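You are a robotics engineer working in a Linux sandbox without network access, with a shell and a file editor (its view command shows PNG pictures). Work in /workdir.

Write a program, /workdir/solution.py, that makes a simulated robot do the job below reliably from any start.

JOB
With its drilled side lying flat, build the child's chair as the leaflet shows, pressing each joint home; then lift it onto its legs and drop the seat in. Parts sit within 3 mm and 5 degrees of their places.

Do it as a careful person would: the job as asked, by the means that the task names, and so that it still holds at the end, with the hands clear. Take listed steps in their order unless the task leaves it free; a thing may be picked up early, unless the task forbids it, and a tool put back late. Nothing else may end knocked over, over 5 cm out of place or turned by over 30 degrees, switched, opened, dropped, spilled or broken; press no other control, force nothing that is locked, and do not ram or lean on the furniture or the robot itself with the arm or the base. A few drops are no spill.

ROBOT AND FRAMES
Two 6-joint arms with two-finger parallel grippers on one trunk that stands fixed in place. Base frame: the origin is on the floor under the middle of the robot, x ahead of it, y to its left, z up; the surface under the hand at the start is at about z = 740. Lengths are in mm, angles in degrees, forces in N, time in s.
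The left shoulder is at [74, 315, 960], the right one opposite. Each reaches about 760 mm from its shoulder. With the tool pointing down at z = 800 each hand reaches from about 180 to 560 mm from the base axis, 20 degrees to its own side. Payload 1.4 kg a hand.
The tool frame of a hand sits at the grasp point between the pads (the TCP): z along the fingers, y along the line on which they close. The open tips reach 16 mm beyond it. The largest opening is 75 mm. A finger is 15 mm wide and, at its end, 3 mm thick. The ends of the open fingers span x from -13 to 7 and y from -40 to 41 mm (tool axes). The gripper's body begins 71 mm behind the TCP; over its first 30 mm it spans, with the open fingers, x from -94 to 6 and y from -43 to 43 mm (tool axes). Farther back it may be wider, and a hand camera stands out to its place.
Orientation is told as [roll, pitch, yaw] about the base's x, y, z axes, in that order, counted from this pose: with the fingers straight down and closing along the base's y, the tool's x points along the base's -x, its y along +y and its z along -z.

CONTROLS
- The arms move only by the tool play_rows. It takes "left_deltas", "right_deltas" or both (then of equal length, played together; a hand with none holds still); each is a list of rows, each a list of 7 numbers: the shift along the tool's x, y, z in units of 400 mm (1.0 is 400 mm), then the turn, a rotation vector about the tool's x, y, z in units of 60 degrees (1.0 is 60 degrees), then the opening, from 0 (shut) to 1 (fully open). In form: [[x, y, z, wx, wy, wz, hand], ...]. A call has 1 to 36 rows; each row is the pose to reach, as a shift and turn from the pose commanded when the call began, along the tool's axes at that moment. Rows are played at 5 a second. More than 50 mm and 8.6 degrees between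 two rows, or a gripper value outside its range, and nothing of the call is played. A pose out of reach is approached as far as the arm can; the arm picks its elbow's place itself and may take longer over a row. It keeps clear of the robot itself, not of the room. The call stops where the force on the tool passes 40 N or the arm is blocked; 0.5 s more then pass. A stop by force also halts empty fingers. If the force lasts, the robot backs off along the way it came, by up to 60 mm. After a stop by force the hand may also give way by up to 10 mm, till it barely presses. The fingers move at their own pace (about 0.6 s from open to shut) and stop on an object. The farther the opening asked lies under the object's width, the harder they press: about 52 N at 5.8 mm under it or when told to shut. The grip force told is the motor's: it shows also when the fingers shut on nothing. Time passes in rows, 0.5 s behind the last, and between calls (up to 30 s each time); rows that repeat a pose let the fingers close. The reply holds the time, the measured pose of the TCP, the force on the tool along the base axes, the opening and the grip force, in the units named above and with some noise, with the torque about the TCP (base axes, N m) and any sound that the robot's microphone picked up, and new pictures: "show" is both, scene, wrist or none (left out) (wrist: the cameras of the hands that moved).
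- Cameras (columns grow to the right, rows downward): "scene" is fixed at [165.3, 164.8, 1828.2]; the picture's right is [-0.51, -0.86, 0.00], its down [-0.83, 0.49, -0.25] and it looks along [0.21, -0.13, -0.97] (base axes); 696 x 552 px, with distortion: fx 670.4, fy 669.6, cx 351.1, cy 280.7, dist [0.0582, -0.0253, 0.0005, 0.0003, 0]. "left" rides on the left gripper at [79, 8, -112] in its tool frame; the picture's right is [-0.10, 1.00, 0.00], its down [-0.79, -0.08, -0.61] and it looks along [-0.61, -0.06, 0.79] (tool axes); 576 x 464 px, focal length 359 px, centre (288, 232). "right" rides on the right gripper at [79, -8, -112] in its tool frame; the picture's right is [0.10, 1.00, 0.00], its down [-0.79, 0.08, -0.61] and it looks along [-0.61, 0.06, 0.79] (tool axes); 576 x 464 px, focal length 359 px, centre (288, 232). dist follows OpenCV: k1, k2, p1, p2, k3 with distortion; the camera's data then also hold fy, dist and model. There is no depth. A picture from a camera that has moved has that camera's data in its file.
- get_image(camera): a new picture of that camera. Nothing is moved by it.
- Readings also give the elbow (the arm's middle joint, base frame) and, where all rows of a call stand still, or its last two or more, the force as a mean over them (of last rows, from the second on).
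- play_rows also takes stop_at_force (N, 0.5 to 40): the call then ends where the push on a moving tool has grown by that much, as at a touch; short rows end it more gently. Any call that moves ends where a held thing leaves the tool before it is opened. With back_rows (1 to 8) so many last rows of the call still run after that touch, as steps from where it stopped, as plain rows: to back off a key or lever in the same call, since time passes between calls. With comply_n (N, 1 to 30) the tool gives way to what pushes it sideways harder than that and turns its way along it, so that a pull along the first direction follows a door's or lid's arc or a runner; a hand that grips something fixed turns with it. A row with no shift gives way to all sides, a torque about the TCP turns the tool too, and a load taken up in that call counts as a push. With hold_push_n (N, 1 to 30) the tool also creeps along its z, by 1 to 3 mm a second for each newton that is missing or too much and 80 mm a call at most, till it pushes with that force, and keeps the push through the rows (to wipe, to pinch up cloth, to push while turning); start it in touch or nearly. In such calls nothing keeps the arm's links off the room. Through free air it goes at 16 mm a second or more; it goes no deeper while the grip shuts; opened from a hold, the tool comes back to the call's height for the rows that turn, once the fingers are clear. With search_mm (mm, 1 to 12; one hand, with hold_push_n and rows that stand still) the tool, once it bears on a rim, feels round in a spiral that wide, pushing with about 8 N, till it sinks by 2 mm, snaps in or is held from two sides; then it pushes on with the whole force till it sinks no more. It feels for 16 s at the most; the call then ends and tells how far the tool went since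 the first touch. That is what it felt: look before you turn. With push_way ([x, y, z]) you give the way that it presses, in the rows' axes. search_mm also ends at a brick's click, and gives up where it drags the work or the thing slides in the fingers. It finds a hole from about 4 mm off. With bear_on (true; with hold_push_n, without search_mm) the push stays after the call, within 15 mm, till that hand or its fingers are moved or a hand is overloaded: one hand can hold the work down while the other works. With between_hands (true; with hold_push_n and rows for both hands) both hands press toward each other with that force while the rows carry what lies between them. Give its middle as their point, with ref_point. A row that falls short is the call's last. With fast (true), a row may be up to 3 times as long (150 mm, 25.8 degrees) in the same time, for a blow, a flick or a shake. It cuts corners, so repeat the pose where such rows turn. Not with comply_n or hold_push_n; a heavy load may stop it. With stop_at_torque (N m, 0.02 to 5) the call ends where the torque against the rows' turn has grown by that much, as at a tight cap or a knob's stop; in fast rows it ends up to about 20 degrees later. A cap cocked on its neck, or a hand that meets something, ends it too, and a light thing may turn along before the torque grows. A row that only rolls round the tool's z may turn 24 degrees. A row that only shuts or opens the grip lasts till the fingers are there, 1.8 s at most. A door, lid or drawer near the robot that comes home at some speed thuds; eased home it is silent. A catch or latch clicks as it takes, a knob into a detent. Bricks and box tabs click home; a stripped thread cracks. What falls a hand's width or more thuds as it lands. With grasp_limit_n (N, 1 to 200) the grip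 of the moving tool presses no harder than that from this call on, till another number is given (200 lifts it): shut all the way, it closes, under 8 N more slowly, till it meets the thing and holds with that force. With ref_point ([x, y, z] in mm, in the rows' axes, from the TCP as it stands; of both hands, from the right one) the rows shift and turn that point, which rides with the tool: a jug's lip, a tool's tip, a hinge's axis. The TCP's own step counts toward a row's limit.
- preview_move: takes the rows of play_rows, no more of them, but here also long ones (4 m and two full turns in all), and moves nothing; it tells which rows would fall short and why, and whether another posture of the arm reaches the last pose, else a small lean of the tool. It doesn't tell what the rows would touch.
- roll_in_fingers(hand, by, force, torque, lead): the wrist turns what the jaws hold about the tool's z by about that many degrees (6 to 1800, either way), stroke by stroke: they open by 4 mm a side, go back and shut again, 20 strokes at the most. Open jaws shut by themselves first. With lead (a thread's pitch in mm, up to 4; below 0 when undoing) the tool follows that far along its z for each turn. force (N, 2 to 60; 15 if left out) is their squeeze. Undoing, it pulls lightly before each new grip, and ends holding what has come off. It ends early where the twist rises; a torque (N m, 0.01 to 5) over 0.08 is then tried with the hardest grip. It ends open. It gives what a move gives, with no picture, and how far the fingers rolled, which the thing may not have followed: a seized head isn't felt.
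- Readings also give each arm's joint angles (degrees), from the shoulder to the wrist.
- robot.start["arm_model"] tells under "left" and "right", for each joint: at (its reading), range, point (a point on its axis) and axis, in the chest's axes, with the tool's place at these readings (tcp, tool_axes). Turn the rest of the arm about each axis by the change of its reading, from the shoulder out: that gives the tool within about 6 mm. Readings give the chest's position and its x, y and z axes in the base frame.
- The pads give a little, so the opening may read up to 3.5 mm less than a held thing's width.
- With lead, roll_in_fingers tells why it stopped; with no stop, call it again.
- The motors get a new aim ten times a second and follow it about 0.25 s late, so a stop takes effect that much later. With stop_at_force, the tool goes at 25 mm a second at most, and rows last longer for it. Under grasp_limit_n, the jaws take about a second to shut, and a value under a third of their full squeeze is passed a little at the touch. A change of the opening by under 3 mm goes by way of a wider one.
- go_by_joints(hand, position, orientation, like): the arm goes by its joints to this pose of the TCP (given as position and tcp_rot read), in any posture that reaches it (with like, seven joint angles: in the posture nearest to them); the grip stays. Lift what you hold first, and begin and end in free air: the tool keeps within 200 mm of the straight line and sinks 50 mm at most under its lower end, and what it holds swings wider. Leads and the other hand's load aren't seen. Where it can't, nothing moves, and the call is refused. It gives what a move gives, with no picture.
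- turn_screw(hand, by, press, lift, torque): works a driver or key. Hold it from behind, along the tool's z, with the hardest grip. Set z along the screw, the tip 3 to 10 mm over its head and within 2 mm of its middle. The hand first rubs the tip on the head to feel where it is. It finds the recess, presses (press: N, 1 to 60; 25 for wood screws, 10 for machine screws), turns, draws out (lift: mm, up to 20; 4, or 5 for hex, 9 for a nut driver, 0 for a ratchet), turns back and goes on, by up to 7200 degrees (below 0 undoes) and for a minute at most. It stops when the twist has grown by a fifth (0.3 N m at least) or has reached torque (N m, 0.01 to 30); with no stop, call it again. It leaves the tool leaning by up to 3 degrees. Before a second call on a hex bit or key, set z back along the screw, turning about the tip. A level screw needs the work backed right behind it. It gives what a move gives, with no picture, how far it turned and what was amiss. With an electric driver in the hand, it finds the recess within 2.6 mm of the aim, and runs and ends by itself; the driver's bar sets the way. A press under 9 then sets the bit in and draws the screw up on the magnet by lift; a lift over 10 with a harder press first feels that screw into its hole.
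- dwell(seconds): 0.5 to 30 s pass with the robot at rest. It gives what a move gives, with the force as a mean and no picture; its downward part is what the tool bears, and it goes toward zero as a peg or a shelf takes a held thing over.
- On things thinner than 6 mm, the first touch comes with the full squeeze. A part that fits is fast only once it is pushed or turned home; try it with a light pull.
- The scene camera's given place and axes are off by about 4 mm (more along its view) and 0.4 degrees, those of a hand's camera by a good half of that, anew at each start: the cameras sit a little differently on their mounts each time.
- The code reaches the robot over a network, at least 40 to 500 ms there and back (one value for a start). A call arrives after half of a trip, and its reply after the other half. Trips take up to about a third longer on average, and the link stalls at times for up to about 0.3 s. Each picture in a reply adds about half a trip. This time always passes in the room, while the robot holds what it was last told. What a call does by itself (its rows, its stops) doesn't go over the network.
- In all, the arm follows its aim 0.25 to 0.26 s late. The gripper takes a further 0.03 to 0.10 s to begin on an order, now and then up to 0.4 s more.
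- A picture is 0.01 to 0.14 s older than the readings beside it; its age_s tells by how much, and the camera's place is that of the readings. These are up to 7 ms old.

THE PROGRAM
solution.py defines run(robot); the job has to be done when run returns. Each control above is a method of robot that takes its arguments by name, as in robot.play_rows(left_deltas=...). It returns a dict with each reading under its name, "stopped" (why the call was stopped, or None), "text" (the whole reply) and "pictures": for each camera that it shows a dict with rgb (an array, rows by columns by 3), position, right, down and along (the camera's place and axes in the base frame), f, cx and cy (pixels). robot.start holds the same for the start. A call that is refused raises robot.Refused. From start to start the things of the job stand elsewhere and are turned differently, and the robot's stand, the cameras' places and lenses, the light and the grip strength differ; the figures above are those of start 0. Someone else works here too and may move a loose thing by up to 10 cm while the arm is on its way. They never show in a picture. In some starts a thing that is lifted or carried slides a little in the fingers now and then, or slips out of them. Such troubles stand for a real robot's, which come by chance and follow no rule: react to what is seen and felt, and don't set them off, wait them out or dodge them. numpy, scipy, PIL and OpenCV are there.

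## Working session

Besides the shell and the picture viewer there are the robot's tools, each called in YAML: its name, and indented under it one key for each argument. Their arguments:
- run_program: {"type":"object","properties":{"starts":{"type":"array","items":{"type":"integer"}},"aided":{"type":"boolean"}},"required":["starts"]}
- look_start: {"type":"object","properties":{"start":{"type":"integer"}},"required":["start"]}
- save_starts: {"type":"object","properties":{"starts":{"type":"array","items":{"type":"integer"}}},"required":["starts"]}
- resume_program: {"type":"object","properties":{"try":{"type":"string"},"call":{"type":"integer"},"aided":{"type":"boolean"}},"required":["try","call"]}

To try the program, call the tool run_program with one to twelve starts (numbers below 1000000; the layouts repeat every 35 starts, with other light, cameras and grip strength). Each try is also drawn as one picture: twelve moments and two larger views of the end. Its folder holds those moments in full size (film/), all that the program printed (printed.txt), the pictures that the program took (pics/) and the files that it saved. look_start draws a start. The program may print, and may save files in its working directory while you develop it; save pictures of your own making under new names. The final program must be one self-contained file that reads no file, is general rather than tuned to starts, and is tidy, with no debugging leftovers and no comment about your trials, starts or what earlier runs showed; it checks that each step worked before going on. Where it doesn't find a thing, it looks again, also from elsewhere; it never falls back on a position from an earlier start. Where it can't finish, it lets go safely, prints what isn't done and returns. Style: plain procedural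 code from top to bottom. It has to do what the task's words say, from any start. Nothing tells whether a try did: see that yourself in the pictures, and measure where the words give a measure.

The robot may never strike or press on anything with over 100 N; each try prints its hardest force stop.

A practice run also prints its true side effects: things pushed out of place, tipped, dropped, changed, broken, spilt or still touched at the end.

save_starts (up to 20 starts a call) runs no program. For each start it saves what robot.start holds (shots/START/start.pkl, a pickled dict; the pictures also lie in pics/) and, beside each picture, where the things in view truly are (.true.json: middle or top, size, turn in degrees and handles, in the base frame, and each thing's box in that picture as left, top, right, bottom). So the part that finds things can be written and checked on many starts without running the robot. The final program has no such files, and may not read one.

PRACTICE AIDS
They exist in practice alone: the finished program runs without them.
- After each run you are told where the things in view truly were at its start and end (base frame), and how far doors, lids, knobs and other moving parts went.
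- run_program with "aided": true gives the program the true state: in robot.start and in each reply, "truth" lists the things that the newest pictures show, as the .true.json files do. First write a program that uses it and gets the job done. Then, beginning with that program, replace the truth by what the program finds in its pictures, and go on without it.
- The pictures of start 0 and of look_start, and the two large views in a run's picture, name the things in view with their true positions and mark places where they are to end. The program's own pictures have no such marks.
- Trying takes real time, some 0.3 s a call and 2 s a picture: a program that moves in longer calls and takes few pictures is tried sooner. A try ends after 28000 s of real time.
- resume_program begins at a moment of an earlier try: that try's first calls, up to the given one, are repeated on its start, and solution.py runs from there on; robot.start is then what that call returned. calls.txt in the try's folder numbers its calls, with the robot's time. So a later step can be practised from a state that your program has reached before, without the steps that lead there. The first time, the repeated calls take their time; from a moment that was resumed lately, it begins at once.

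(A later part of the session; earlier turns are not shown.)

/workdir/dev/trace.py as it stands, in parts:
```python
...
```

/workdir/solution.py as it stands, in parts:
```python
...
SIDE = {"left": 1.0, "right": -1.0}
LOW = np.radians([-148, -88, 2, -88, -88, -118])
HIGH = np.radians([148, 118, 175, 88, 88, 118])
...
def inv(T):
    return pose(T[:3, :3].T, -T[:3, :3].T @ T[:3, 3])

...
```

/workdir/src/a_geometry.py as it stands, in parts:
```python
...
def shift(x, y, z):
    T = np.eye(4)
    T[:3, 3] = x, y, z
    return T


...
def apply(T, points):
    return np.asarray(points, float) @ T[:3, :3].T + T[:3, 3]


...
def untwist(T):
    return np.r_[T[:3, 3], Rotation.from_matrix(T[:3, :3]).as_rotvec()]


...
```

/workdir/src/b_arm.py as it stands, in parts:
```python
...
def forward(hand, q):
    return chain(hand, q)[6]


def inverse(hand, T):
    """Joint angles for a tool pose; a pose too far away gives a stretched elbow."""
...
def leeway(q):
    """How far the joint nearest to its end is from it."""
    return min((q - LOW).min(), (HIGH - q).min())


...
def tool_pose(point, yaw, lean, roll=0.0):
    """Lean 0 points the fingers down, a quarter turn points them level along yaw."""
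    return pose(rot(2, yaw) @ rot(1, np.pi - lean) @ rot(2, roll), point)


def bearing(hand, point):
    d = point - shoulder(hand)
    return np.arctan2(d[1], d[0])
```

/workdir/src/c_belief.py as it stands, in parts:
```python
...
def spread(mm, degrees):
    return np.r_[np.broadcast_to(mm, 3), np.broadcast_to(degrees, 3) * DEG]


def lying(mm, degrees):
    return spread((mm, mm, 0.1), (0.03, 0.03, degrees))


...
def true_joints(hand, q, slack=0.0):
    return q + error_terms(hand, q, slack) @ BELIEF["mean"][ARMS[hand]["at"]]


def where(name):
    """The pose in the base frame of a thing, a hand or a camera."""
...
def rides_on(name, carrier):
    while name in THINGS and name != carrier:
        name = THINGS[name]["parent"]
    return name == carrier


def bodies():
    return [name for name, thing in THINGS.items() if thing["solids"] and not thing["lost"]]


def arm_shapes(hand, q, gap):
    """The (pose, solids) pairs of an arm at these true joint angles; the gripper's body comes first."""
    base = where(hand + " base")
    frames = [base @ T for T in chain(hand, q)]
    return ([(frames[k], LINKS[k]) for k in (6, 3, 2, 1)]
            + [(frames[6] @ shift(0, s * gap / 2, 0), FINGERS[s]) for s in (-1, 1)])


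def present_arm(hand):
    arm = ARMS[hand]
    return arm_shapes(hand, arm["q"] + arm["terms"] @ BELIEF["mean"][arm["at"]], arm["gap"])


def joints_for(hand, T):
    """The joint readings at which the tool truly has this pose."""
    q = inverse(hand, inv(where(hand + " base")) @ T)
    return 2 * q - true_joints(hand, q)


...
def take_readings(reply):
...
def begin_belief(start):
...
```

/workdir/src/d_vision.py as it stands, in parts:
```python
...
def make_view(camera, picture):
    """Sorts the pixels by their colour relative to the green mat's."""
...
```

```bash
    camera, lens = view["camera"] + " camera", LENSES[view["camera"]]["at"]
    result, reach = (prior, cov, {}), None
    for round_ in range(7):
        line = outline(view, names)
        n = len(line["X"])
        if n < 6:
            break
        into, own = adjoint(inv(where(camera))), sensitivity(camera)
        G = np.vstack([into @ (sensitivity(name) - own) for name in names] + [np.eye(len(prior))[lens]])
        S = G @ cov @ G.T
        A = np.zeros((n, len(G)))
        A[np.arange(n)[:, None], 6 * line["owner"][:, None] + np.arange(6)] = pixel_rates(view, line["X"], line["normals"])
        A[:, -3:] = np.c_[((line["pixels"] - view["centre"]) * line["normals"]).sum(1), line["kind"] == 1, line["kind"] > 1]
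        if reach is None:
            unsure = np.sqrt(np.percentile(((A @ S) * A).sum(1), 98))
            reach = int(np.clip(3 * unsure + 2, 4, 14))
            if unsure > 5:
                values, vectors = np.linalg.eigh(S)
                values, vectors = values[values > 1e-11], vectors[:, values > 1e-11]
                z = rough_match(view, line, vectors * np.sqrt(values))
                BELIEF["mean"] = prior + cov @ G.T @ (vectors / np.sqrt(values)) @ z
                continue
        offsets, found = find_edges(view, line["pixels"], line["normals"], line["kind"], reach)
        offsets -= A[:, -2:] @ BELIEF["mean"][lens][1:]
        misfit, total = offsets, offsets + A @ G @ (BELIEF["mean"] - prior)
        noise = np.hypot(0.45, 0.15 * view["f"][0] / line["X"][:, 2])
        for k in range(8):
            w = found * line["weight"] / noise ** 2 / (1 + (misfit / np.maximum(reach / 1.5 ** k, 1.5 * noise)) ** 2) ** 2
            H = A.T @ (A * w[:, None])
            gain = np.linalg.inv(np.eye(len(S)) + H @ S)
            pull = gain @ (A.T @ (w * total))
            misfit = total - A @ S @ pull
        BELIEF["mean"] = prior + cov @ G.T @ pull
        hits = found & (np.abs(misfit) < 2.5 * noise)
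        result = (BELIEF["mean"], cov - cov @ G.T @ gain @ H @ G @ cov,
                  {name: hits[line["owner"] == k].mean() for k, name in enumerate(names) if (line["owner"] == k).sum() >= 6})
        if reach <= 4 and np.percentile(np.abs(offsets - misfit), 98) < 2:
            break
        reach = max(reach // 2, 3)
    BELIEF["mean"] = prior
    return result


def adopt(mean, cov):
    BELIEF.update(mean=mean, cov=(cov + cov.T) / 2)
    for thing in THINGS.values():
        thing["T"] = thing["T"] @ twist(mean[thing["at"]])
        mean[thing["at"]] = 0


def track(view, names=None):
    """Learns from the things that the picture shows about where they are expected.
    Gives the share of each one's outline that was found."""
    if names is None:
        names = [name for name in bodies() if THINGS[name]["solids"][0]["colour"] != OTHER]
    shares = {}
    while names:
        mean, cov, seen = match(view, names)
        shares.update(seen)
        poor = [name for name in seen if seen[name] < 0.5]
        if all(THINGS[name]["solids"] is DOWEL and THINGS[name]["parent"] not in ARMS for name in poor) and len(poor) < len(seen):
            adopt(mean, cov)
            break
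        names = [name for name in seen if name not in poor]
    view["T"] = where(view["camera"] + " camera")
    trace_view(view, shares)  #DEV
    return shares


def sight_fingers(view):
    """Finds how a hand's camera sits on its mount from the outline of the fingers."""
    hand = view["camera"]
    prior, cov, at = BELIEF["mean"].copy(), BELIEF["cov"], THINGS[hand + " camera"]["at"]
    lines = np.array([(np.linspace(a, b, 12)[::s] + (0, ARMS[hand]["gap"] / 2, 0)) * (1, s, 1)
                      for s in (-1, 1) for a, b in FINGER_EDGES])
    for reach in (18, 12, 8, 5, 3, 3):
        X = apply(inv(where(hand + " camera")) @ where(hand), lines)
        pixels = project(view, X)
        normals = np.repeat((pixels[:, -1] - pixels[:, 0])[:, ::-1] * (1, -1), 12, axis=0)
        normals /= np.linalg.norm(normals, axis=1)[:, None]
        offsets, found = find_edges(view, pixels.reshape(-1, 2), normals, np.zeros(len(normals), int), reach)
        A = -pixel_rates(view, X.reshape(-1, 3), normals)[found]
        noise = np.diag(0.6 * (1 + (offsets[found] * 4 / reach) ** 2))
        gain = cov[:, at] @ A.T @ np.linalg.inv(A @ cov[at, at] @ A.T + noise)
        BELIEF["mean"] = prior + gain @ (offsets[found] + A @ BELIEF["mean"][at])
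    if (found & (np.abs(offsets) < 0.7)).sum() >= 30:
        adopt(BELIEF["mean"], cov - gain @ A @ cov[at])
    else:
        BELIEF["mean"] = prior


GRID = np.stack(np.meshgrid(np.arange(100, 860, 2.0), np.arange(-720, 660, 2.0), indexing="ij"), -1)


def slice_at(views, height, layer):
    """A map of a level plane: the least value of a picture layer among the views that see each
    place, and where any of them sees."""
    points = np.dstack([GRID, np.full(GRID.shape[:2], height)])
    least = np.full(GRID.shape[:2], np.inf, np.float32)
    for view in views:
        seen, pixels = in_picture(view, apply(inv(view["T"]), points))
        eye, few = view["T"][:3, 3], points[::4, ::4]
        hidden = cast(view["robot"] + [(np.eye(4), TRUNK)], eye, few.reshape(-1, 3) - eye)[0] < 1
        hidden = cv2.dilate(hidden.reshape(few.shape[:2]).astype(np.uint8), np.ones((3, 3)))
        seen &= np.kron(hidden, np.ones((4, 4)))[:seen.shape[0], :seen.shape[1]] == 0
        least = np.where(seen, np.minimum(least, sample(layer(view), pixels)), least)
    return np.where(np.isfinite(least), least, 0), np.isfinite(least)


def footprint(T, solids, size, origin, grow=0):
    """The solids from above, drawn on a grid of 2 mm."""
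    image = np.zeros(size, np.uint8)
    for s in solids:
        cells = (apply(T, s["corners"])[:, 1::-1] - origin[::-1]) / 2
        cv2.fillConvexPoly(image, cv2.convexHull(np.round(cells * 16).astype(np.int32)), 1, shift=4)
    return cv2.dilate(image, np.ones((2 * grow + 1,) * 2)).astype(np.float32)


def likely_poses(views, name, rest, count, turn=2 * np.pi):
    """Where on the table a thing that rests in the pose rest, turned any way, fits the views best."""
    solids = [s for s in THINGS[name]["solids"] if s["colour"] != OTHER][:1 if name == "tray" else 4]
    corners = apply(rest, np.vstack([s["corners"] for s in solids]))
    height = corners[:, 2].max() - 2
    free = np.ones(GRID.shape[:2], np.float32)
    for other in bodies():
        low = [s for s in THINGS[other]["solids"] if other != name and s["colour"] != OTHER
               and apply(where(other), s["corners"])[:, 2].min() < height + 60]
        free *= 1 - footprint(where(other), low, free.shape, GRID[0, 0], 1)
    maps = {}
    for kind in {min(s["colour"], PALE) for s in solids}:
        values, seen = slice_at(views, height, lambda view: view["kinds"][..., kind].copy())
        maps[kind] = np.where(seen, values, 0.4).astype(np.float32) * free
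    half = int(np.linalg.norm(corners[:, :2], axis=1).max() / 2) + 6
    size, origin = (2 * half + 1,) * 2, np.full(2, -2.0 * half)
    best, best_yaw = np.zeros(free.shape, np.float32), np.zeros(free.shape)
    for yaw in np.arange(0, turn, max(3 * DEG, 3 / half)):
        T, score = pose(rot(2, yaw)) @ rest, 0
        for kind, values in maps.items():
            same = [s for s in solids if min(s["colour"], PALE) == kind]
            body = footprint(T, same, size, origin)
            rim = footprint(T, same, size, origin, 4) - body
            score = score + cv2.filter2D(values, -1, body / body.sum() - 0.7 * rim / rim.sum()) / len(maps)
        best_yaw[score > best] = yaw
        best = np.maximum(best, score)
    poses = []
    for _ in range(count):
        cell = np.unravel_index(best.argmax(), best.shape)
        if best[cell] > 0.35:
            poses.append((best[cell], pose(rot(2, best_yaw[cell]), (*GRID[cell], 0)) @ rest))
        best[np.linalg.norm(GRID - GRID[cell], axis=2) < 26] = 0
    return poses


E
cat > ../dev/trace.py <<'E'
import pickle as _pk, time as _time
DEV={'n':0,'log':[],'draw':True,'out':None,'t':0}
np.set_printoptions(precision=2,suppress=True,linewidth=220)
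def note(*a):
    if DEV['out'] is None: DEV['out']=open('notes.txt','w',buffering=1)
    print(f"[{DEV['t']:.0f}s c{len(DEV['log'])}]",*[(round(float(x),2) if isinstance(x,(float,np.floating)) else x) for x in a],file=DEV['out'])
def trace_view(view,shares):
    DEV['n']+=1
    note('  view',DEV['n'],view['camera'],len(shares),' '.join(f'{k}:{v:.2f}' for k,v in shares.items() if (v<.7 and THINGS[k]['parent']!='tray') or THINGS[k]['parent'] in ARMS))
    if not DEV['draw']: return
    names=[n for n in bodies() if THINGS[n]['solids'][0]['colour']!=OTHER]
    im=cv2.resize((255*(view['rgb']/255)**.7).astype('u1'),None,fx=1.5,fy=1.5,interpolation=cv2.INTER_CUBIC)[...,::-1].copy()
    if names:
        l=outline(view,names)
        if len(l['X']):
            t,g=find_edges(view,l['pixels'],l['normals'],l['kind'],3)
            for p,ok in zip(l['pixels'],g&(abs(t)<1.5)): cv2.circle(im,tuple(int(x) for x in (((p+.5)*1.5-.5)*16)),14,(0,255,0) if ok else (0,0,255),-1,cv2.LINE_AA,4)
    cv2.imwrite(f"v{DEV['n']:03d}_{view['camera']}.jpg",im,[cv2.IMWRITE_JPEG_QUALITY,85])
def dump_state():
    return _pk.dumps(({k:{a:b for a,b in v.items() if a!='solids'} for k,v in THINGS.items()},{k:solid_key(v['solids']) for k,v in THINGS.items()},ARMS,LENSES,BELIEF,globals().get('JOB')))
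def _named(): return dict(FRAME=FRAME,DOWEL=DOWEL,TRAY=TRAY,SEAT=SEAT,TRUNK=TRUNK,**{f'R{w}':v for w,v in RAILS.items()})
def solid_key(s):
    for k,v in _named().items():
        if s is v: return k
    return s
def load_state(b):
    t,s,a,l,be,j=_pk.loads(b); THINGS.clear(); THINGS.update(t); ARMS.update(a); LENSES.update(l); BELIEF.update(be)
    if j is not None: JOB.update(j)
    for k in t: THINGS[k]['solids']=_named()[s[k]] if isinstance(s[k],str) else s[k]
def checkpoint(tag=''):
    note('CHECKPOINT',tag); open(f"state{len(DEV['log']):04d}.pkl",'wb').write(dump_state())
class Logged:
    def __init__(s,r): s.r=r; s.start=r.start; s.Refused=r.Refused
    def __getattr__(s,k):
        def f(**kw):
            r=getattr(s.r,k)(**kw); DEV['t']=r.get('time',DEV['t']); DEV['log'].append((k,kw,{a:b for a,b in r.items() if a!='pictures'}))
            if r.get('truth'): DEV['truth']=r['truth']
            ex=[l for l in r['text'].split('\n') if not l.startswith(('time','left_','right_','chest','left joints','right joints','stops so far'))]
            if ex and k!='get_image': note('   >>',' | '.join(ex))
            return r
        return f
def truth(name):
    T=where(name); key={'dowel':'dowel','lower':'left side','upper':'right side','seat':'drop-in'}.get(name.split()[0]) or {36:'pine',18:'thin',48:'wide'}[RAIL_WIDTHS[int(name[-1])]]
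    c=[t for t in DEV.get('truth',[]) if key in t['name']]
    if not c: return 'no truth'
    t=min(c,key=lambda t:np.linalg.norm(t['centre']-T[:3,3])); return f"{name}: true {t['centre']} yaw {t['yaw']} tilt {t['tilt']} est-true {T[:3,3]-t['centre']} est yaw {heading(T)/DEG:.1f} tilt {np.degrees(np.arccos(min(1,abs(T[2,2])))):.1f}"
E
cat > ../dev/t1.py <<'E'
import glob,os,time,pickle,sys
for f in sorted(glob.glob('/workdir/src/[a-d]_*.py'))+['/workdir/dev/trace.py']: exec(compile(open(f).read(),f,'exec'))
os.makedirs('/tmp/o',exist_ok=True); os.chdir('/tmp/o'); os.system('rm -f *'); DEV['out']=sys.stdout
L=pickle.load(open('/workdir/runs/003_start0/log.pkl','rb'))
begin_belief(L[0]); take_readings(L[1]); DEV['truth']=L[1]['truth']
v=make_view('scene',L[1]['pictures']['scene'])
def find(name,solids,rest,turn):
    t=time.time(); put(name,np.eye(4),np.zeros(6),solids=solids); P=likely_poses([v],name,rest,3,turn); put(name,P[0][1],lying(3,1.5)); s=track(v,[name]); print(name,[(round(float(a),2),T[:2,3]) for a,T in P],s,round(time.time()-t,1))
find('lower',FRAME,shift(0,0,749),2*np.pi);find('upper',FRAME,shift(0,0,749),2*np.pi);find('seat',SEAT,shift(0,0,809),2*np.pi);find('tray',TRAY,shift(0,0,740),np.pi/8)
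for k in (0,1,4,5,2,3): w=RAIL_WIDTHS[k]; find(f'rail {k}',RAILS[w],pose(rot(1,np.pi/2),(0,0,740+w/2)),np.pi)
for k,(x,y) in enumerate(SOCKETS): put(f'dowel {k}',shift(x,y,25),spread(.3,.5),'tray',DOWEL)
track(v)
for i in (0,3,4,5,6,7,10):
  take_readings(L[i])
  for h in SIDE:
    if h in L[i]['pictures']:
        t=time.time(); w=make_view(h,L[i]['pictures'][h]); 
        if i<5: sight_fingers(w)
        track(w); print(round(time.time()-t,1),THINGS[h+' camera']['T'][:3,3],BELIEF['mean'][ARMS[h]['at']][:6]/DEG)
for n in ['lower','upper','seat','rail 0','rail 1','dowel 0']: print(truth(n))
take_readings(L[15]); v=make_view('scene',L[15]['pictures']['scene']); im=(255*(v['rgb']/255)**.6).astype('u1')[...,::-1].copy(); im=cv2.resize(im,None,fx=2,fy=2)
for T,ss in v['robot']:
    for s in ss:
        u=(project(v,apply(inv(v['T'])@T,s['corners']))*2).astype(int)
        for e in s['edges']: cv2.line(im,tuple(map(int,u[e[0]])),tuple(map(int,u[e[1]])),(0,255,255),1)
cv2.imwrite('w.jpg',im[200:900,400:1264])
E
cd ../dev; export OMP_NUM_THREADS=1; python3 t1.py; python3 mont.py ../v/m.png 3 .75 /tmp/o/v011* /tmp/o/v01[4578]* /tmp/o/w.jpg
```

```text
[0s c0]   view 1 scene 1 
lower [(0.86, array([424.,   2.])), (0.81, array([376., 262.])), (0.64, array([368.,   0.]))] {'lower': np.float64(0.9856459330143541)} 5.3
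[0s c0]   view 2 scene 1 
upper [(0.82, array([376., 262.])), (0.63, array([320., 262.])), (0.4, array([376., 236.]))] {'upper': np.float64(0.8097345132743363)} 5.1
[0s c0]   view 3 scene 1 
seat [(0.88, array([ 578., -280.])), (0.71, array([ 564., -258.])), (0.7, array([ 568., -304.]))] {'seat': np.float64(0.9782608695652174)} 2.2
[0s c0]   view 4 scene 1 
tray [(0.89, array([496., 330.])), (0.59, array([496., 304.])), (0.58, array([470., 330.]))] {'tray': np.float64(0.9814814814814815)} 0.3
[0s c0]   view 5 scene 1 rail 0:0.70
rail 0 [(0.8, array([ 702., -296.])), (0.74, array([ 702., -270.])), (0.73, array([ 570., -422.]))] {'rail 0': np.float64(0.6956521739130435)} 1.4
[0s c0]   view 6 scene 1 rail 1:0.31
rail 1 [(0.77, array([ 582., -422.])), (0.71, array([ 556., -422.])), (0.69, array([ 306., -208.]))] {'rail 1': np.float64(0.3125)} 1.3
[0s c0]   view 7 scene 1 rail 4:0.41
rail 4 [(0.77, array([ 334., -290.])), (0.76, array([ 324., -240.])), (0.67, array([ 360., -290.]))] {'rail 4': np.float64(0.4090909090909091)} 1.3
[0s c0]   view 8 scene 1 rail 5:0.39
rail 5 [(0.76, array([ 324., -240.])), (0.64, array([ 298., -238.])), (0.64, array([ 350., -244.]))] {'rail 5': np.float64(0.3870967741935484)} 1.4
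[0s c0]   view 9 scene 1 
rail 2 [(0.71, array([ 342., -312.])), (0.64, array([ 336., -442.])), (0.63, array([ 330., -258.]))] {'rail 2': np.float64(1.0)} 1.3
[0s c0]   view 10 scene 1 
rail 3 [(0.69, array([ 330., -262.])), (0.64, array([ 336., -444.])), (0.63, array([ 304., -260.]))] {'rail 3': np.float64(1.0)} 1.3
[0s c0]   view 11 scene 22 rail 0:0.67 rail 1:0.08 rail 4:0.39 rail 5:0.21
[0s c0]   view 12 left 5 
0.3 [  80.81    9.12 -113.35] [-0.44  0.14  0.18  0.87  1.01  0.73]
[0s c0]   view 13 right 10 tray:0.12 rail 4:0.12 rail 5:0.17
0.8 [  78.55   -7.89 -111.6 ] [-0.4   0.45  0.01  1.11  1.47 -2.4 ]
[0s c0]   view 14 left 14 
0.4 [  80.86    9.1  -113.49] [ 0.79 -0.18  0.41  0.98  0.95  1.89]
[0s c0]   view 15 right 5 rail 4:0.58 rail 5:0.02
0.6 [  77.26   -8.7  -111.06] [-0.01  0.45  0.07  1.56  0.73 -1.61]
[0s c0]   view 16 left 14 tray:0.67
0.2 [  80.89    9.09 -113.51] [ 0.65 -0.23  0.48  0.84  0.64  1.9 ]
[0s c0]   view 17 right 6 rail 1:0.00 rail 4:0.07 rail 5:0.00 rail 3:0.62
0.5 [  77.21   -8.79 -111.08] [ 0.27  0.44  0.31  1.5   0.71 -1.33]
[0s c0]   view 18 left 13 tray:0.44
0.4 [  80.81    9.21 -113.53] [ 0.55 -0.14  0.77  0.6   0.5   1.82]
[0s c0]   view 19 right 6 rail 4:0.00 rail 5:0.05 rail 2:0.14
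0.6 [  77.11   -8.82 -111.15] [ 0.1   0.16  0.03  2.14  0.76 -1.56]
[0s c0]   view 20 left 7 tray:0.52
0.2 [  80.87    9.1  -113.51] [0.58 0.01 0.67 0.66 0.28 1.82]
[0s c0]   view 21 right 4 rail 4:0.38 rail 5:0.47
0.3 [  77.09   -8.79 -111.18] [ 0.09  0.18  0.06  2.13  0.75 -1.55]
[0s c0]   view 22 right 1 
0.2 [  77.09   -8.79 -111.2 ] [ 0.1   0.1  -0.03  2.19  0.77 -1.55]
[0s c0]   view 23 right 2 
0.2 [  77.11   -8.8  -111.22] [ 0.04 -0.06  0.13  2.12  0.76 -1.61]
lower: true [422.0, 3.0, 749.0] yaw -87.0 tilt 0 est-true [ 1.26 -0.44  0.01] est yaw 3.1 tilt 0.0
no truth
seat: true [575.0, -280.0, 797.0] yaw -90.0 tilt 0 est-true [ 2.76 -0.88 12.01] est yaw 0.0 tilt 0.0
rail 0: true [302.0, -206.0, 758.0] yaw -87.0 tilt 90 est-true [395.87 -90.82  -0.  ] est yaw 84.5 tilt 90.0
rail 1: true [302.0, -206.0, 758.0] yaw -87.0 tilt 90 est-true [ 280. -216.    0.] est yaw 149.6 tilt 90.0
dowel 0: true [449.0, 282.0, 765.0] yaw -90.0 tilt 0 est-true [0.35 0.51 0.05] est yaw 0.2 tilt 0.0
```

View /workdir/v/m.png

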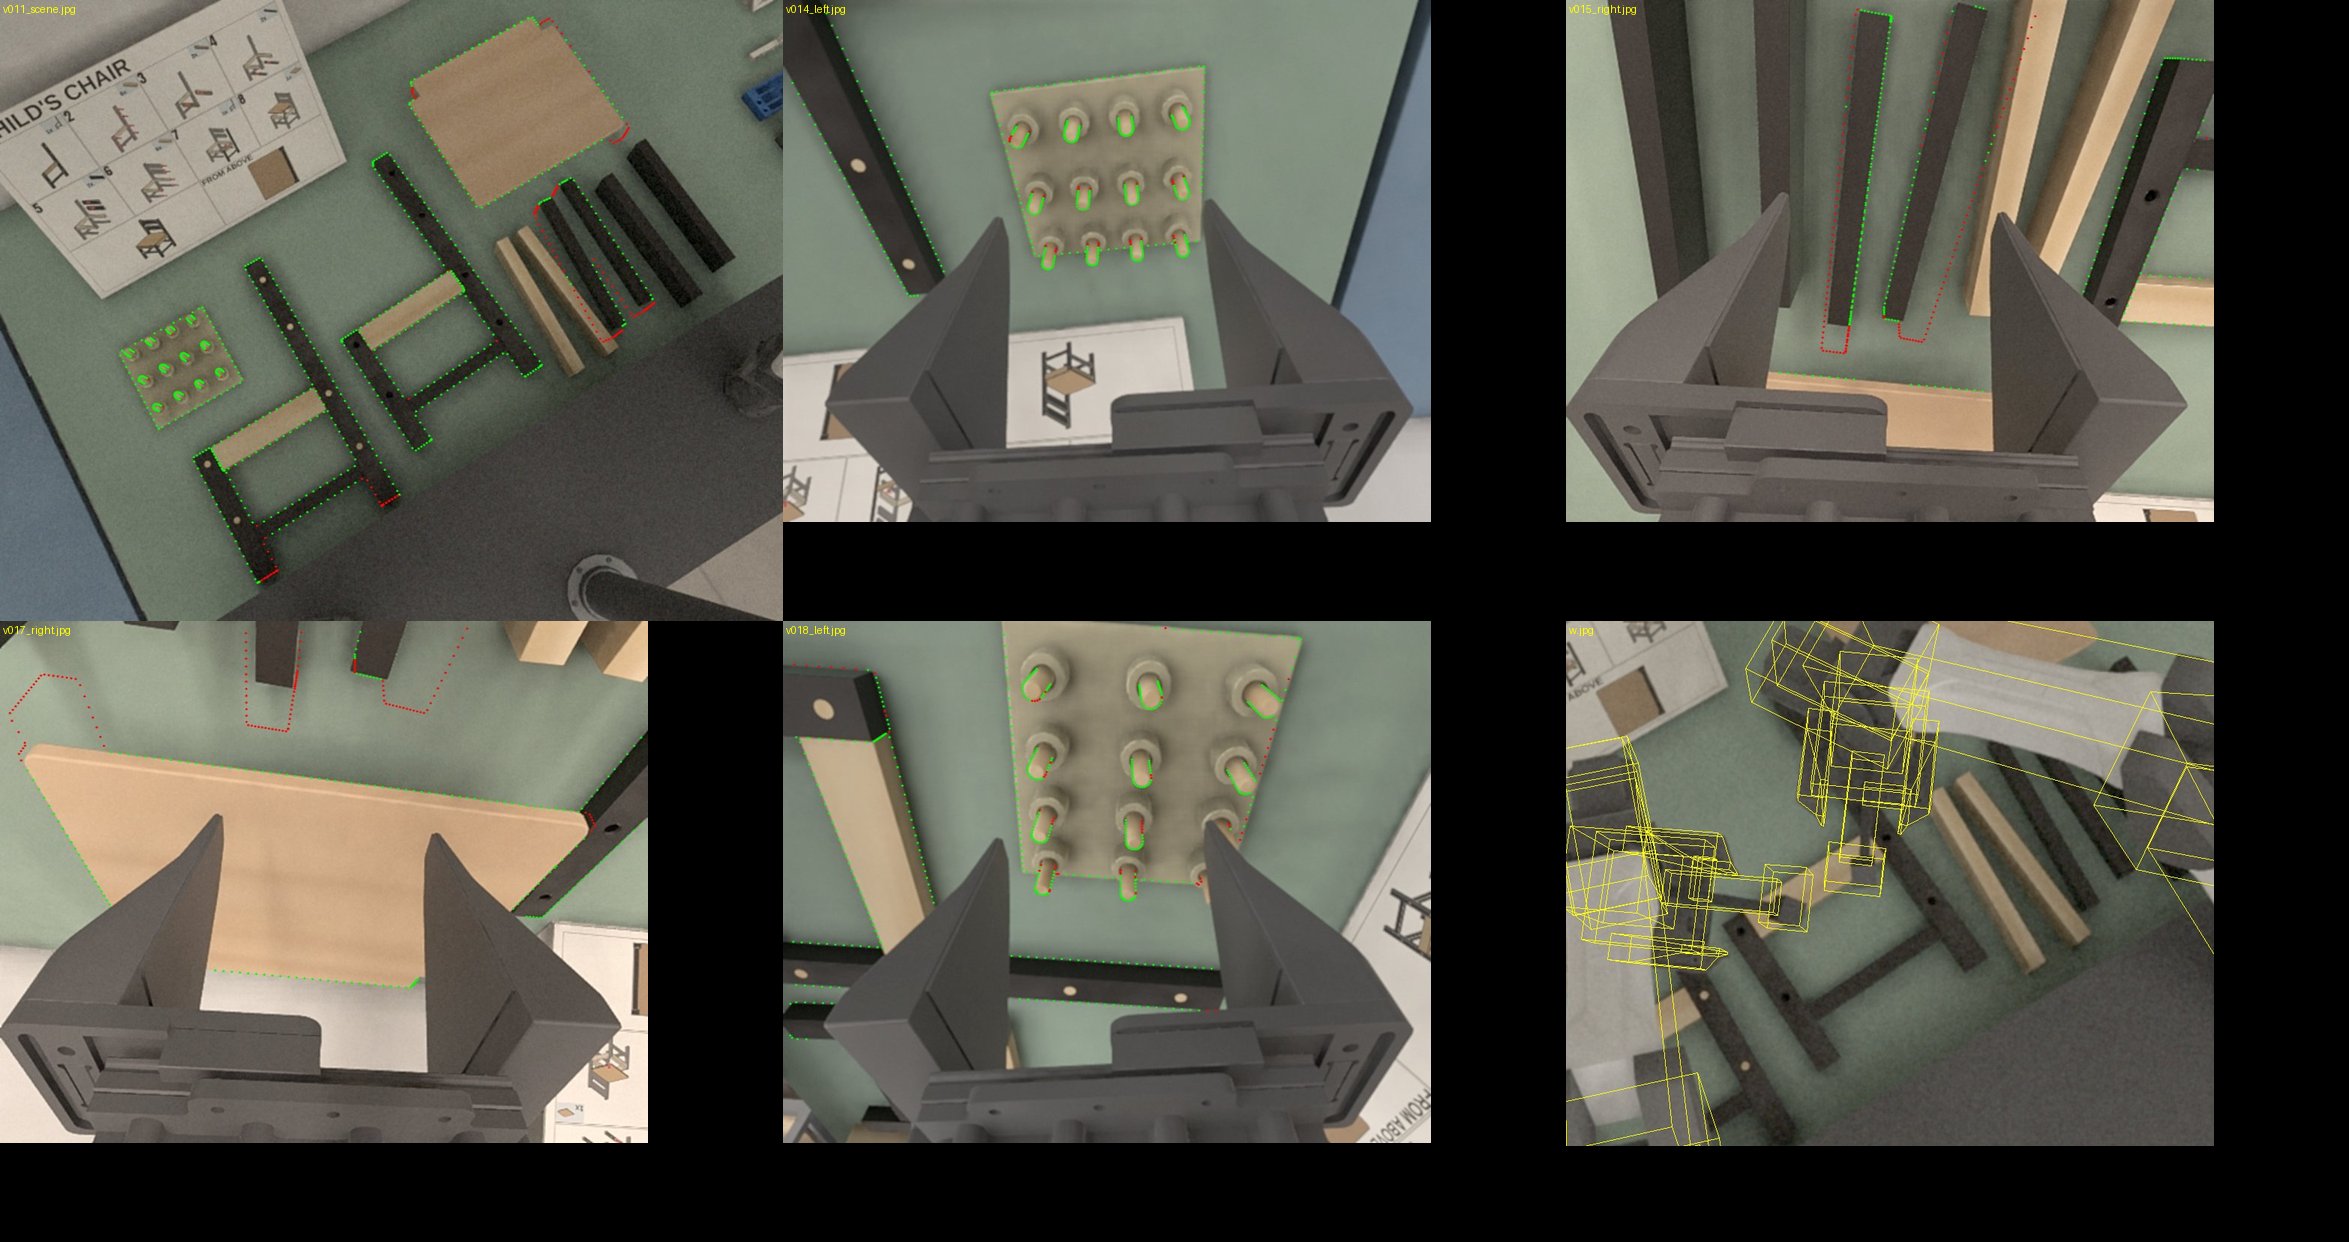

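```bash
cd /workdir/src; cat > e_motion.py <<'E'
# ---------------------------------------------------------------- keeping clear

REST = {hand: np.array([60 * s, -25, 85, 70, 0, 0]) * DEG for hand, s in SIDE.items()}


def placed(shapes):
    """Solids with their poses and bounding boxes, ready for collision tests."""
    pairs = [(T, s) for T, solids in shapes for s in solids]
    corners = [apply(T, s["corners"]) for T, s in pairs]
    return pairs, np.array([c.min(0) for c in corners]).reshape(-1, 3), np.array([c.max(0) for c in corners]).reshape(-1, 3)


def gap_between(these, those, enough):
    """The least distance between two sets of placed solids, if it is under enough."""
    least = enough
    boxes = np.maximum(these[1][:, None] - those[2], those[1] - these[2][:, None]).max(2)
    for i, j in np.argwhere(boxes < enough):
        if boxes[i, j] < least and least > 0:
            (A, a), (B, b) = these[0][i], those[0][j]
            for M, points, planes in ((inv(B) @ A, a["points"], b["planes"]), (inv(A) @ B, b["points"], a["planes"])):
                planes = planes @ M
                least = min(least, (planes[:, :3] @ points.T + planes[:, 3:]).max(0).min())
    return least


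def obstacles(hand, ignore=(), partner=True):
    shapes = [(where(n), THINGS[n]["solids"]) for n in bodies() if n not in ignore and not rides_on(n, hand)]
    return placed(shapes + (present_arm(PARTNER[hand]) if partner else []))


def cargo(carrier):
    """What rides on a hand or a part, the part included, in the carrier's frame."""
    back = inv(where(carrier))
    return [(back @ where(n), THINGS[n]["solids"]) for n in bodies() if rides_on(n, carrier)]


def clearance(hand, q, around, enough, load=(), opening=None):
    """How far the arm at these readings, with its load, stays from the obstacles and the table."""
    if leeway(q) < 0:
        return -1.0
    shapes = arm_shapes(hand, true_joints(hand, q), ARMS[hand]["gap"] if opening is None else opening)
    carried = [(shapes[0][0] @ T, solids) for T, solids in load]
    mine = placed(shapes + carried)
    least = gap_between(mine, around, min(enough, mine[1][:, 2].min() - TABLE))
    return gap_between(placed(carried), placed(shapes[1:4]), least) if carried else least


def joint_line(a, b, step):
    return np.linspace(a, b, int(np.abs((b - a) * (600, 600, 450, 280, 220, 140)).sum() / step) + 2)


def route(hand, goal):
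    """Joint angles to pass through, so that the arm and its load get to the goal without touching."""
    start, around, load = ARMS[hand]["q"], obstacles(hand), cargo(hand)
    opening = max(ARMS[hand]["gap"], ARMS[hand]["opening"])
    ends = [(np.clip(q, LOW, HIGH), forward(hand, q)) for q in (start, goal)]
    tight = [clearance(hand, q, around, 25, load, opening) for q, _ in ends]

    def free(q):
        T = forward(hand, q)
        need = min([25] + [c - 4 + 0.15 * np.linalg.norm(T[:3, 3] - end[:3, 3]) for c, (_, end) in zip(tight, ends)])
        return need <= 0 or clearance(hand, q, around, need, load, opening) >= need

    def passable(a, b):
        return all(free(q) for q in RANDOM.permutation(joint_line(a, b, 35)[1:]))

    def raised(q, height):
        return np.clip(inverse(hand, shift(0, 0, height) @ forward(hand, q)), LOW, HIGH)

    start = ends[0][0]
    if passable(start, goal):
        return [goal]
    trees = [[[start]], [[goal]]]
    guesses = [raised(q, h) for h in (50, 120, 220) for q in (start, goal)]
    for k in range(500):
        if k < len(guesses):
            q = guesses[k]
        else:
            near = trees[k % 2][RANDOM.integers(len(trees[k % 2]))][-1]
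            mix = near + RANDOM.uniform(0, 1, 6) * RANDOM.uniform() * ((goal, start)[k % 2] - near)
            q = raised(np.clip(mix + RANDOM.normal(size=6) * RANDOM.uniform(3, 25) * DEG, LOW, HIGH), RANDOM.uniform(0, 150))
        if not free(q):
            continue
        links = [next((way for way in sorted(tree, key=lambda way: np.abs(way[-1] - q).sum() + 0.3 * len(way))[:3]
                       if passable(way[-1], q)), None) for tree in trees]
        if all(links):
            way = links[0] + [q] + links[1][::-1]
            for i in range(len(way) - 2, 0, -1):
                if passable(way[i - 1], way[i + 1]):
                    del way[i]
            return way[1:]
        for tree, link in zip(trees, links):
            if link:
                tree.append(link + [q])
    raise RuntimeError(f"the {hand} arm finds no free way")


# ---------------------------------------------------------------- moving


def rows_along(hand, way, pace):
    """Joint aims along a way, at most pace mm apart at the tool, setting off and arriving gently."""
    fine = np.vstack([joint_line(a, b, 20) for a, b in zip(way, way[1:])])
    poses = [forward(hand, q) for q in fine]
    steps = [max(d, a / DEG * 5.8) for d, a in map(apart, poses, poses[1:])]
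    gone = np.r_[0, np.cumsum(steps)]
    n = int(gone[-1] / pace + min(2.5, gone[-1] / 8)) + 1
    speed = np.minimum(np.minimum(np.arange(n), np.arange(n)[::-1]) + 0.6, 2.5)
    return np.array([np.interp(np.cumsum(speed) / speed.sum() * gone[-1], gone, joint) for joint in fine.T]).T


def play(robot, aims, show="none", **options):
    """Plays joint aims for one hand or both. Gives the last reply; its "short" tells whether it ended early."""
    longest = max(len(rows) for rows in aims.values())
    for first in range(0, longest, 36):
        deltas = {}
        for hand, rows in aims.items():
            arm = ARMS[hand]
            part = [rows[min(k, len(rows) - 1)] for k in range(first, min(first + 36, longest))]
            back = inv(forward(hand, arm["aim"]))
            deltas[hand + "_deltas"] = [(untwist(back @ forward(hand, q)) / spread(400, 60)).tolist() + [arm["opening"] / 75]
                                        for q in part]
            arm["aim"] = part[-1]
        reply = robot.play_rows(show=show if first + 36 >= longest else "none", **deltas, **options)
        take_readings(reply)
        reply["short"] = bool(reply["stopped"]) or "out of reach" in reply["text"]
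        if reply["short"]:
            for hand in aims:
                ARMS[hand]["aim"] = ARMS[hand]["q"]
            break
    return reply


def move(robot, hand, way, pace=42, show="none", **options):
    rows = rows_along(hand, [ARMS[hand]["aim"]] + list(way), pace)
    return play(robot, {hand: list(rows) + [rows[-1]] * 2}, show, **options)


def picture(robot, camera):
    return make_view(camera, robot.get_image(camera=camera)["pictures"][camera])


E
cat > ../dev/mk.sh <<'E'
#!/bin/bash
# usage: mk.sh experiment.py
cd /workdir; (echo 'import os; os.environ["OMP_NUM_THREADS"]=os.environ["OPENBLAS_NUM_THREADS"]="1"'; cat src/[a-y]_*.py dev/trace.py dev/$1; cat <<'F'

def run(robot):
    import traceback
    t0=_time.time()
    try: main(Logged(robot))
    except Exception: note(traceback.format_exc()); print(traceback.format_exc()[-500:])
    finally:
        note('wall',_time.time()-t0,'cpu',_time.process_time()); checkpoint('end'); _pk.dump((robot.start,DEV['log']),open('log.pkl','wb'))
F
) > solution.py; python3 -m py_compile solution.py
E
chmod +x ../dev/mk.sh; cat > ../dev/e3.py <<'E'
def travel(robot,hand,q,show='none'): return move(robot,hand,route(hand,q),show=show)
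def see(r,h): return track(make_view(h,r['pictures'][h]))
def spot(hand,target,dist,yaw,lean,roll):
    T=tool_pose((0,0,0),bearing(hand,target)+yaw*DEG,lean*DEG,roll*DEG); T[:3,3]=target-T[:3,:3]@(np.array((79,0,-112))+dist*np.array((-.37,0,.93))); return joints_for(hand,T)
DB=np.array([.35,.75,.8,.55,.5,.55])*DEG
def main(robot):
    begin_belief(robot.start)
    play(robot,{h:rows_along(h,[ARMS[h]['aim'],REST[h]],42) for h in SIDE})
    v=picture(robot,'scene')
    def find(name,solids,rest,turn):
        put(name,np.eye(4),np.zeros(6),solids=solids); P=likely_poses([v],name,rest,3,turn); put(name,P[0][1],lying(6,1.5)); track(v,[name])
    find('lower',FRAME,shift(0,0,749),2*np.pi);find('upper',FRAME,shift(0,0,749),2*np.pi);find('seat',SEAT,shift(0,0,809),2*np.pi);find('tray',TRAY,shift(0,0,740),np.pi/8)
    for k,(x,y) in enumerate(SOCKETS): put(f'dowel {k}',shift(x,y,25),spread(.3,.5),'tray',DOWEL)
    for h,n in (('left','upper'),('right','lower')):
        tg=apply(where(n),(-60,0,0))
        for a in [(300,0,20,0),(280,0,5,60),(280,0,5,-60),(300,35,35,0),(300,-35,35,0),(220,0,-10,0)]:
            q=spot(h,tg,*a); c=clearance(h,q,obstacles(h),60); note(a,c)
            if c<40: continue
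            r=travel(robot,h,q,'wrist'); w=make_view(h,r['pictures'][h]); sight_fingers(w); track(w)
        travel(robot,h,REST[h])
    checkpoint('calibrated')
    h='left'; q=joints_for(h,tool_pose(where('tray')[:3,3]+(0,0,110),0,35*DEG)); see(travel(robot,h,q,'wrist'),h)
    rng=np.random.default_rng(0)
    for name,amp in [('plain',[]),('d1',[2,-1.7,1.4,-1.1,.8,-.5]),('d2',[3,-2.7,2.4,-2.1,1.8,-1.5,1.2,-.9]),('d3',[1.5,1.5,-1.3,-1.3,1.1,1.1,-.9,-.9,.7,.7,-.5,-.5])]:
        E=[]
        for k in range(6):
            g=q+rng.normal(size=6)*1.5*DEG; rows=list(rows_along(h,[ARMS[h]['aim'],g],20))+[g+a*DB*(1,1,-1,1,-1,1) for a in amp]+[g,g]
            play(robot,{h:rows}); E.append((ARMS[h]['q']-g)/DEG)
        note(name,np.mean(E,0),np.std(E,0))
    a=ARMS[h]['aim']; q0=ARMS[h]['q']
    for s in [.3,.6,.9,1.2,1.3,1.4,1.5,1.5,1.2,.9,.6,.3,0,-.3,-.4,-.5]:
        play(robot,{h:[a+s*DEG]*2}); note(s,(ARMS[h]['q']-q0)/DEG)
    take_readings(robot.dwell(seconds=10)); note((ARMS[h]['q']-q0)/DEG)
E
../dev/mk.sh e3.py
```

```text
(no output)
```

run_program:
  starts: [0]
  aided: true

```text
start 0: the program ran to its end; ended at 165 s after 54 calls; force stops 0; side effects: none; picture: runs/005_start0/film.png
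truly, at the start (base frame, mm): left side frame middle [422.0, 3.0, 749.0], turned -87.0 degrees; chair dowel middle [449.0, 378.0, 765.0], turned -90.0 degrees; chair dowel middle [449.0, 346.0, 765.0], turned -90.0 degrees; chair dowel middle [449.0, 314.0, 765.0], turned -90.0 degrees; chair dowel middle [449.0, 282.0, 765.0], turned -90.0 degrees; chair dowel middle [494.0, 378.0, 765.0], turned -90.0 degrees; chair dowel middle [494.0, 346.0, 765.0], turned -90.0 degrees; chair dowel middle [494.0, 314.0, 765.0], turned -90.0 degrees; chair dowel middle [494.0, 282.0, 765.0], turned -90.0 degrees; chair dowel middle [539.0, 378.0, 765.0], turned -90.0 degrees; chair dowel middle [539.0, 346.0, 765.0], turned -90.0 degrees; chair dowel middle [539.0, 314.0, 765.0], turned -90.0 degrees; chair dowel middle [539.0, 282.0, 765.0], turned -90.0 degrees; drop-in seat middle [575.0, -280.0, 797.0], turned -90.0 degrees; pine seat rail middle [303.0, -159.0, 758.0], turned -93.0 degrees; pine seat rail middle [302.0, -206.0, 758.0], turned -87.0 degrees
truly, at the end (base frame, mm): left side frame middle [422.0, 3.0, 749.0], turned -87.0 degrees; chair dowel middle [449.0, 282.0, 765.0], turned -90.0 degrees; chair dowel middle [494.0, 378.0, 765.0], turned -90.0 degrees; chair dowel middle [494.0, 346.0, 765.0], turned -90.0 degrees; chair dowel middle [494.0, 314.0, 765.0], turned -90.0 degrees; chair dowel middle [494.0, 282.0, 765.0], turned -90.0 degrees; chair dowel middle [539.0, 378.0, 765.0], turned -90.0 degrees; chair dowel middle [539.0, 346.0, 765.0], turned -90.0 degrees; chair dowel middle [539.0, 314.0, 765.0], turned -90.0 degrees; chair dowel middle [539.0, 282.0, 765.0], turned -90.0 degrees; drop-in seat middle [575.0, -280.0, 797.0], turned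 -90.0 degrees; pine seat rail middle [303.0, -159.0, 758.0], turned -93.0 degrees; pine seat rail middle [302.0, -206.0, 758.0], turned -87.0 degrees; thin stretcher middle [327.0, -255.0, 749.0], turned -95.0 degrees; thin stretcher middle [338.0, -304.0, 749.0], turned -92.0 degrees; wide back rail middle [305.0, -351.0, 764.0], turned -89.0 degrees
```

```bash
cd /workdir; cat $(ls -d runs/* | tail -1)/notes.txt | cut -c1-200
```

```text
[4s c2]   view 1 scene 1 
[4s c2]   view 2 scene 1 
[4s c2]   view 3 scene 1 
[4s c2]   view 4 scene 1 
[4s c2] (300, 0, 20, 0) 47.38
[18s c3]    >> left hand out of reach, approached as far as the arm can: row 11 (row 11: the arm would meet the robot's body; short by 14.0 mm and 3.0 degrees)
[18s c3]   view 5 left 14 tray:0.60
[18s c3] (280, 0, 5, 60) 60
[22s c4]   view 6 left 10 tray:0.49
[22s c4] (280, 0, 5, -60) 60
[27s c5]   view 7 left 9 tray:0.52
[27s c5] (300, 35, 35, 0) 10.46
[27s c5] (300, -35, 35, 0) 16.36
[27s c5] (220, 0, -10, 0) 60
[31s c6]   view 8 left 5 tray:0.07
[35s c7] (300, 0, 20, 0) 60
[40s c8]   view 9 right 11 seat:0.67 tray:0.45
[40s c8] (280, 0, 5, 60) 60
[44s c9]   view 10 right 4 tray:0.00
[44s c9] (280, 0, 5, -60) 60
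[49s c10]   view 11 right 2 
[49s c10] (300, 35, 35, 0) 60
[52s c11]   view 12 right 14 
[52s c11] (300, -35, 35, 0) 20.98
[52s c11] (220, 0, -10, 0) -1.0
[58s c12] CHECKPOINT calibrated
[62s c13]   view 13 left 10 tray:0.10
[74s c19] plain [-0.4   0.09  0.41 -0.62 -0.07  0.12] [0.11 0.37 0.13 0.33 0.19 0.12]
[92s c25] d1 [-0.42  0.04  0.54 -0.68 -0.11  0.14] [0.05 0.04 0.06 0.08 0.09 0.13]
[112s c31] d2 [-0.35  0.01  0.57 -0.68  0.01  0.14] [0.02 0.08 0.13 0.12 0.04 0.1 ]
[138s c37] d3 [-0.35  0.06  0.45 -0.58  0.03  0.04] [0.06 0.07 0.07 0.15 0.1  0.06]
[139s c38] 0.3 [ 0.17  0.07  0.36 -0.22  0.13  0.06]
[140s c39] 0.6 [0.12 0.18 0.75 0.08 0.07 0.39]
[141s c40] 0.9 [0.71 0.52 0.73 0.61 0.57 0.67]
[142s c41] 1.2 [1.02 0.76 1.14 0.78 0.83 1.06]
[143s c42] 1.3 [1.06 0.92 1.45 1.01 0.85 1.2 ]
[144s c43] 1.4 [1.13 1.13 1.31 1.34 0.81 1.2 ]
[145s c44] 1.5 [1.3  1.17 1.54 1.32 1.17 1.7 ]
[146s c45] 1.5 [1.37 1.16 1.53 1.34 1.16 1.68]
[147s c46] 1.2 [1.14 1.14 1.43 1.15 1.12 1.37]
[148s c47] 0.9 [0.94 1.08 0.99 1.12 0.86 1.18]
[149s c48] 0.6 [0.67 0.89 0.82 0.76 0.72 1.17]
[150s c49] 0.3 [0.22 0.71 0.44 0.68 0.13 0.59]
[151s c50] 0 [ 0.04  0.26  0.29 -0.13  0.12  0.38]
[152s c51] -0.3 [ 0.05  0.12 -0.25 -0.07  0.08 -0.05]
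[153s c52] -0.4 [-0.42 -0.01 -0.3  -0.21 -0.44 -0.12]
[154s c53] -0.5 [-0.42 -0.14 -0.45 -0.43 -0.42 -0.14]
[165s c54] [-0.4  -0.2  -0.42 -0.5  -0.4  -0.13]
[165s c54] wall 147.48 cpu 14.83
[165s c54] CHECKPOINT end
```

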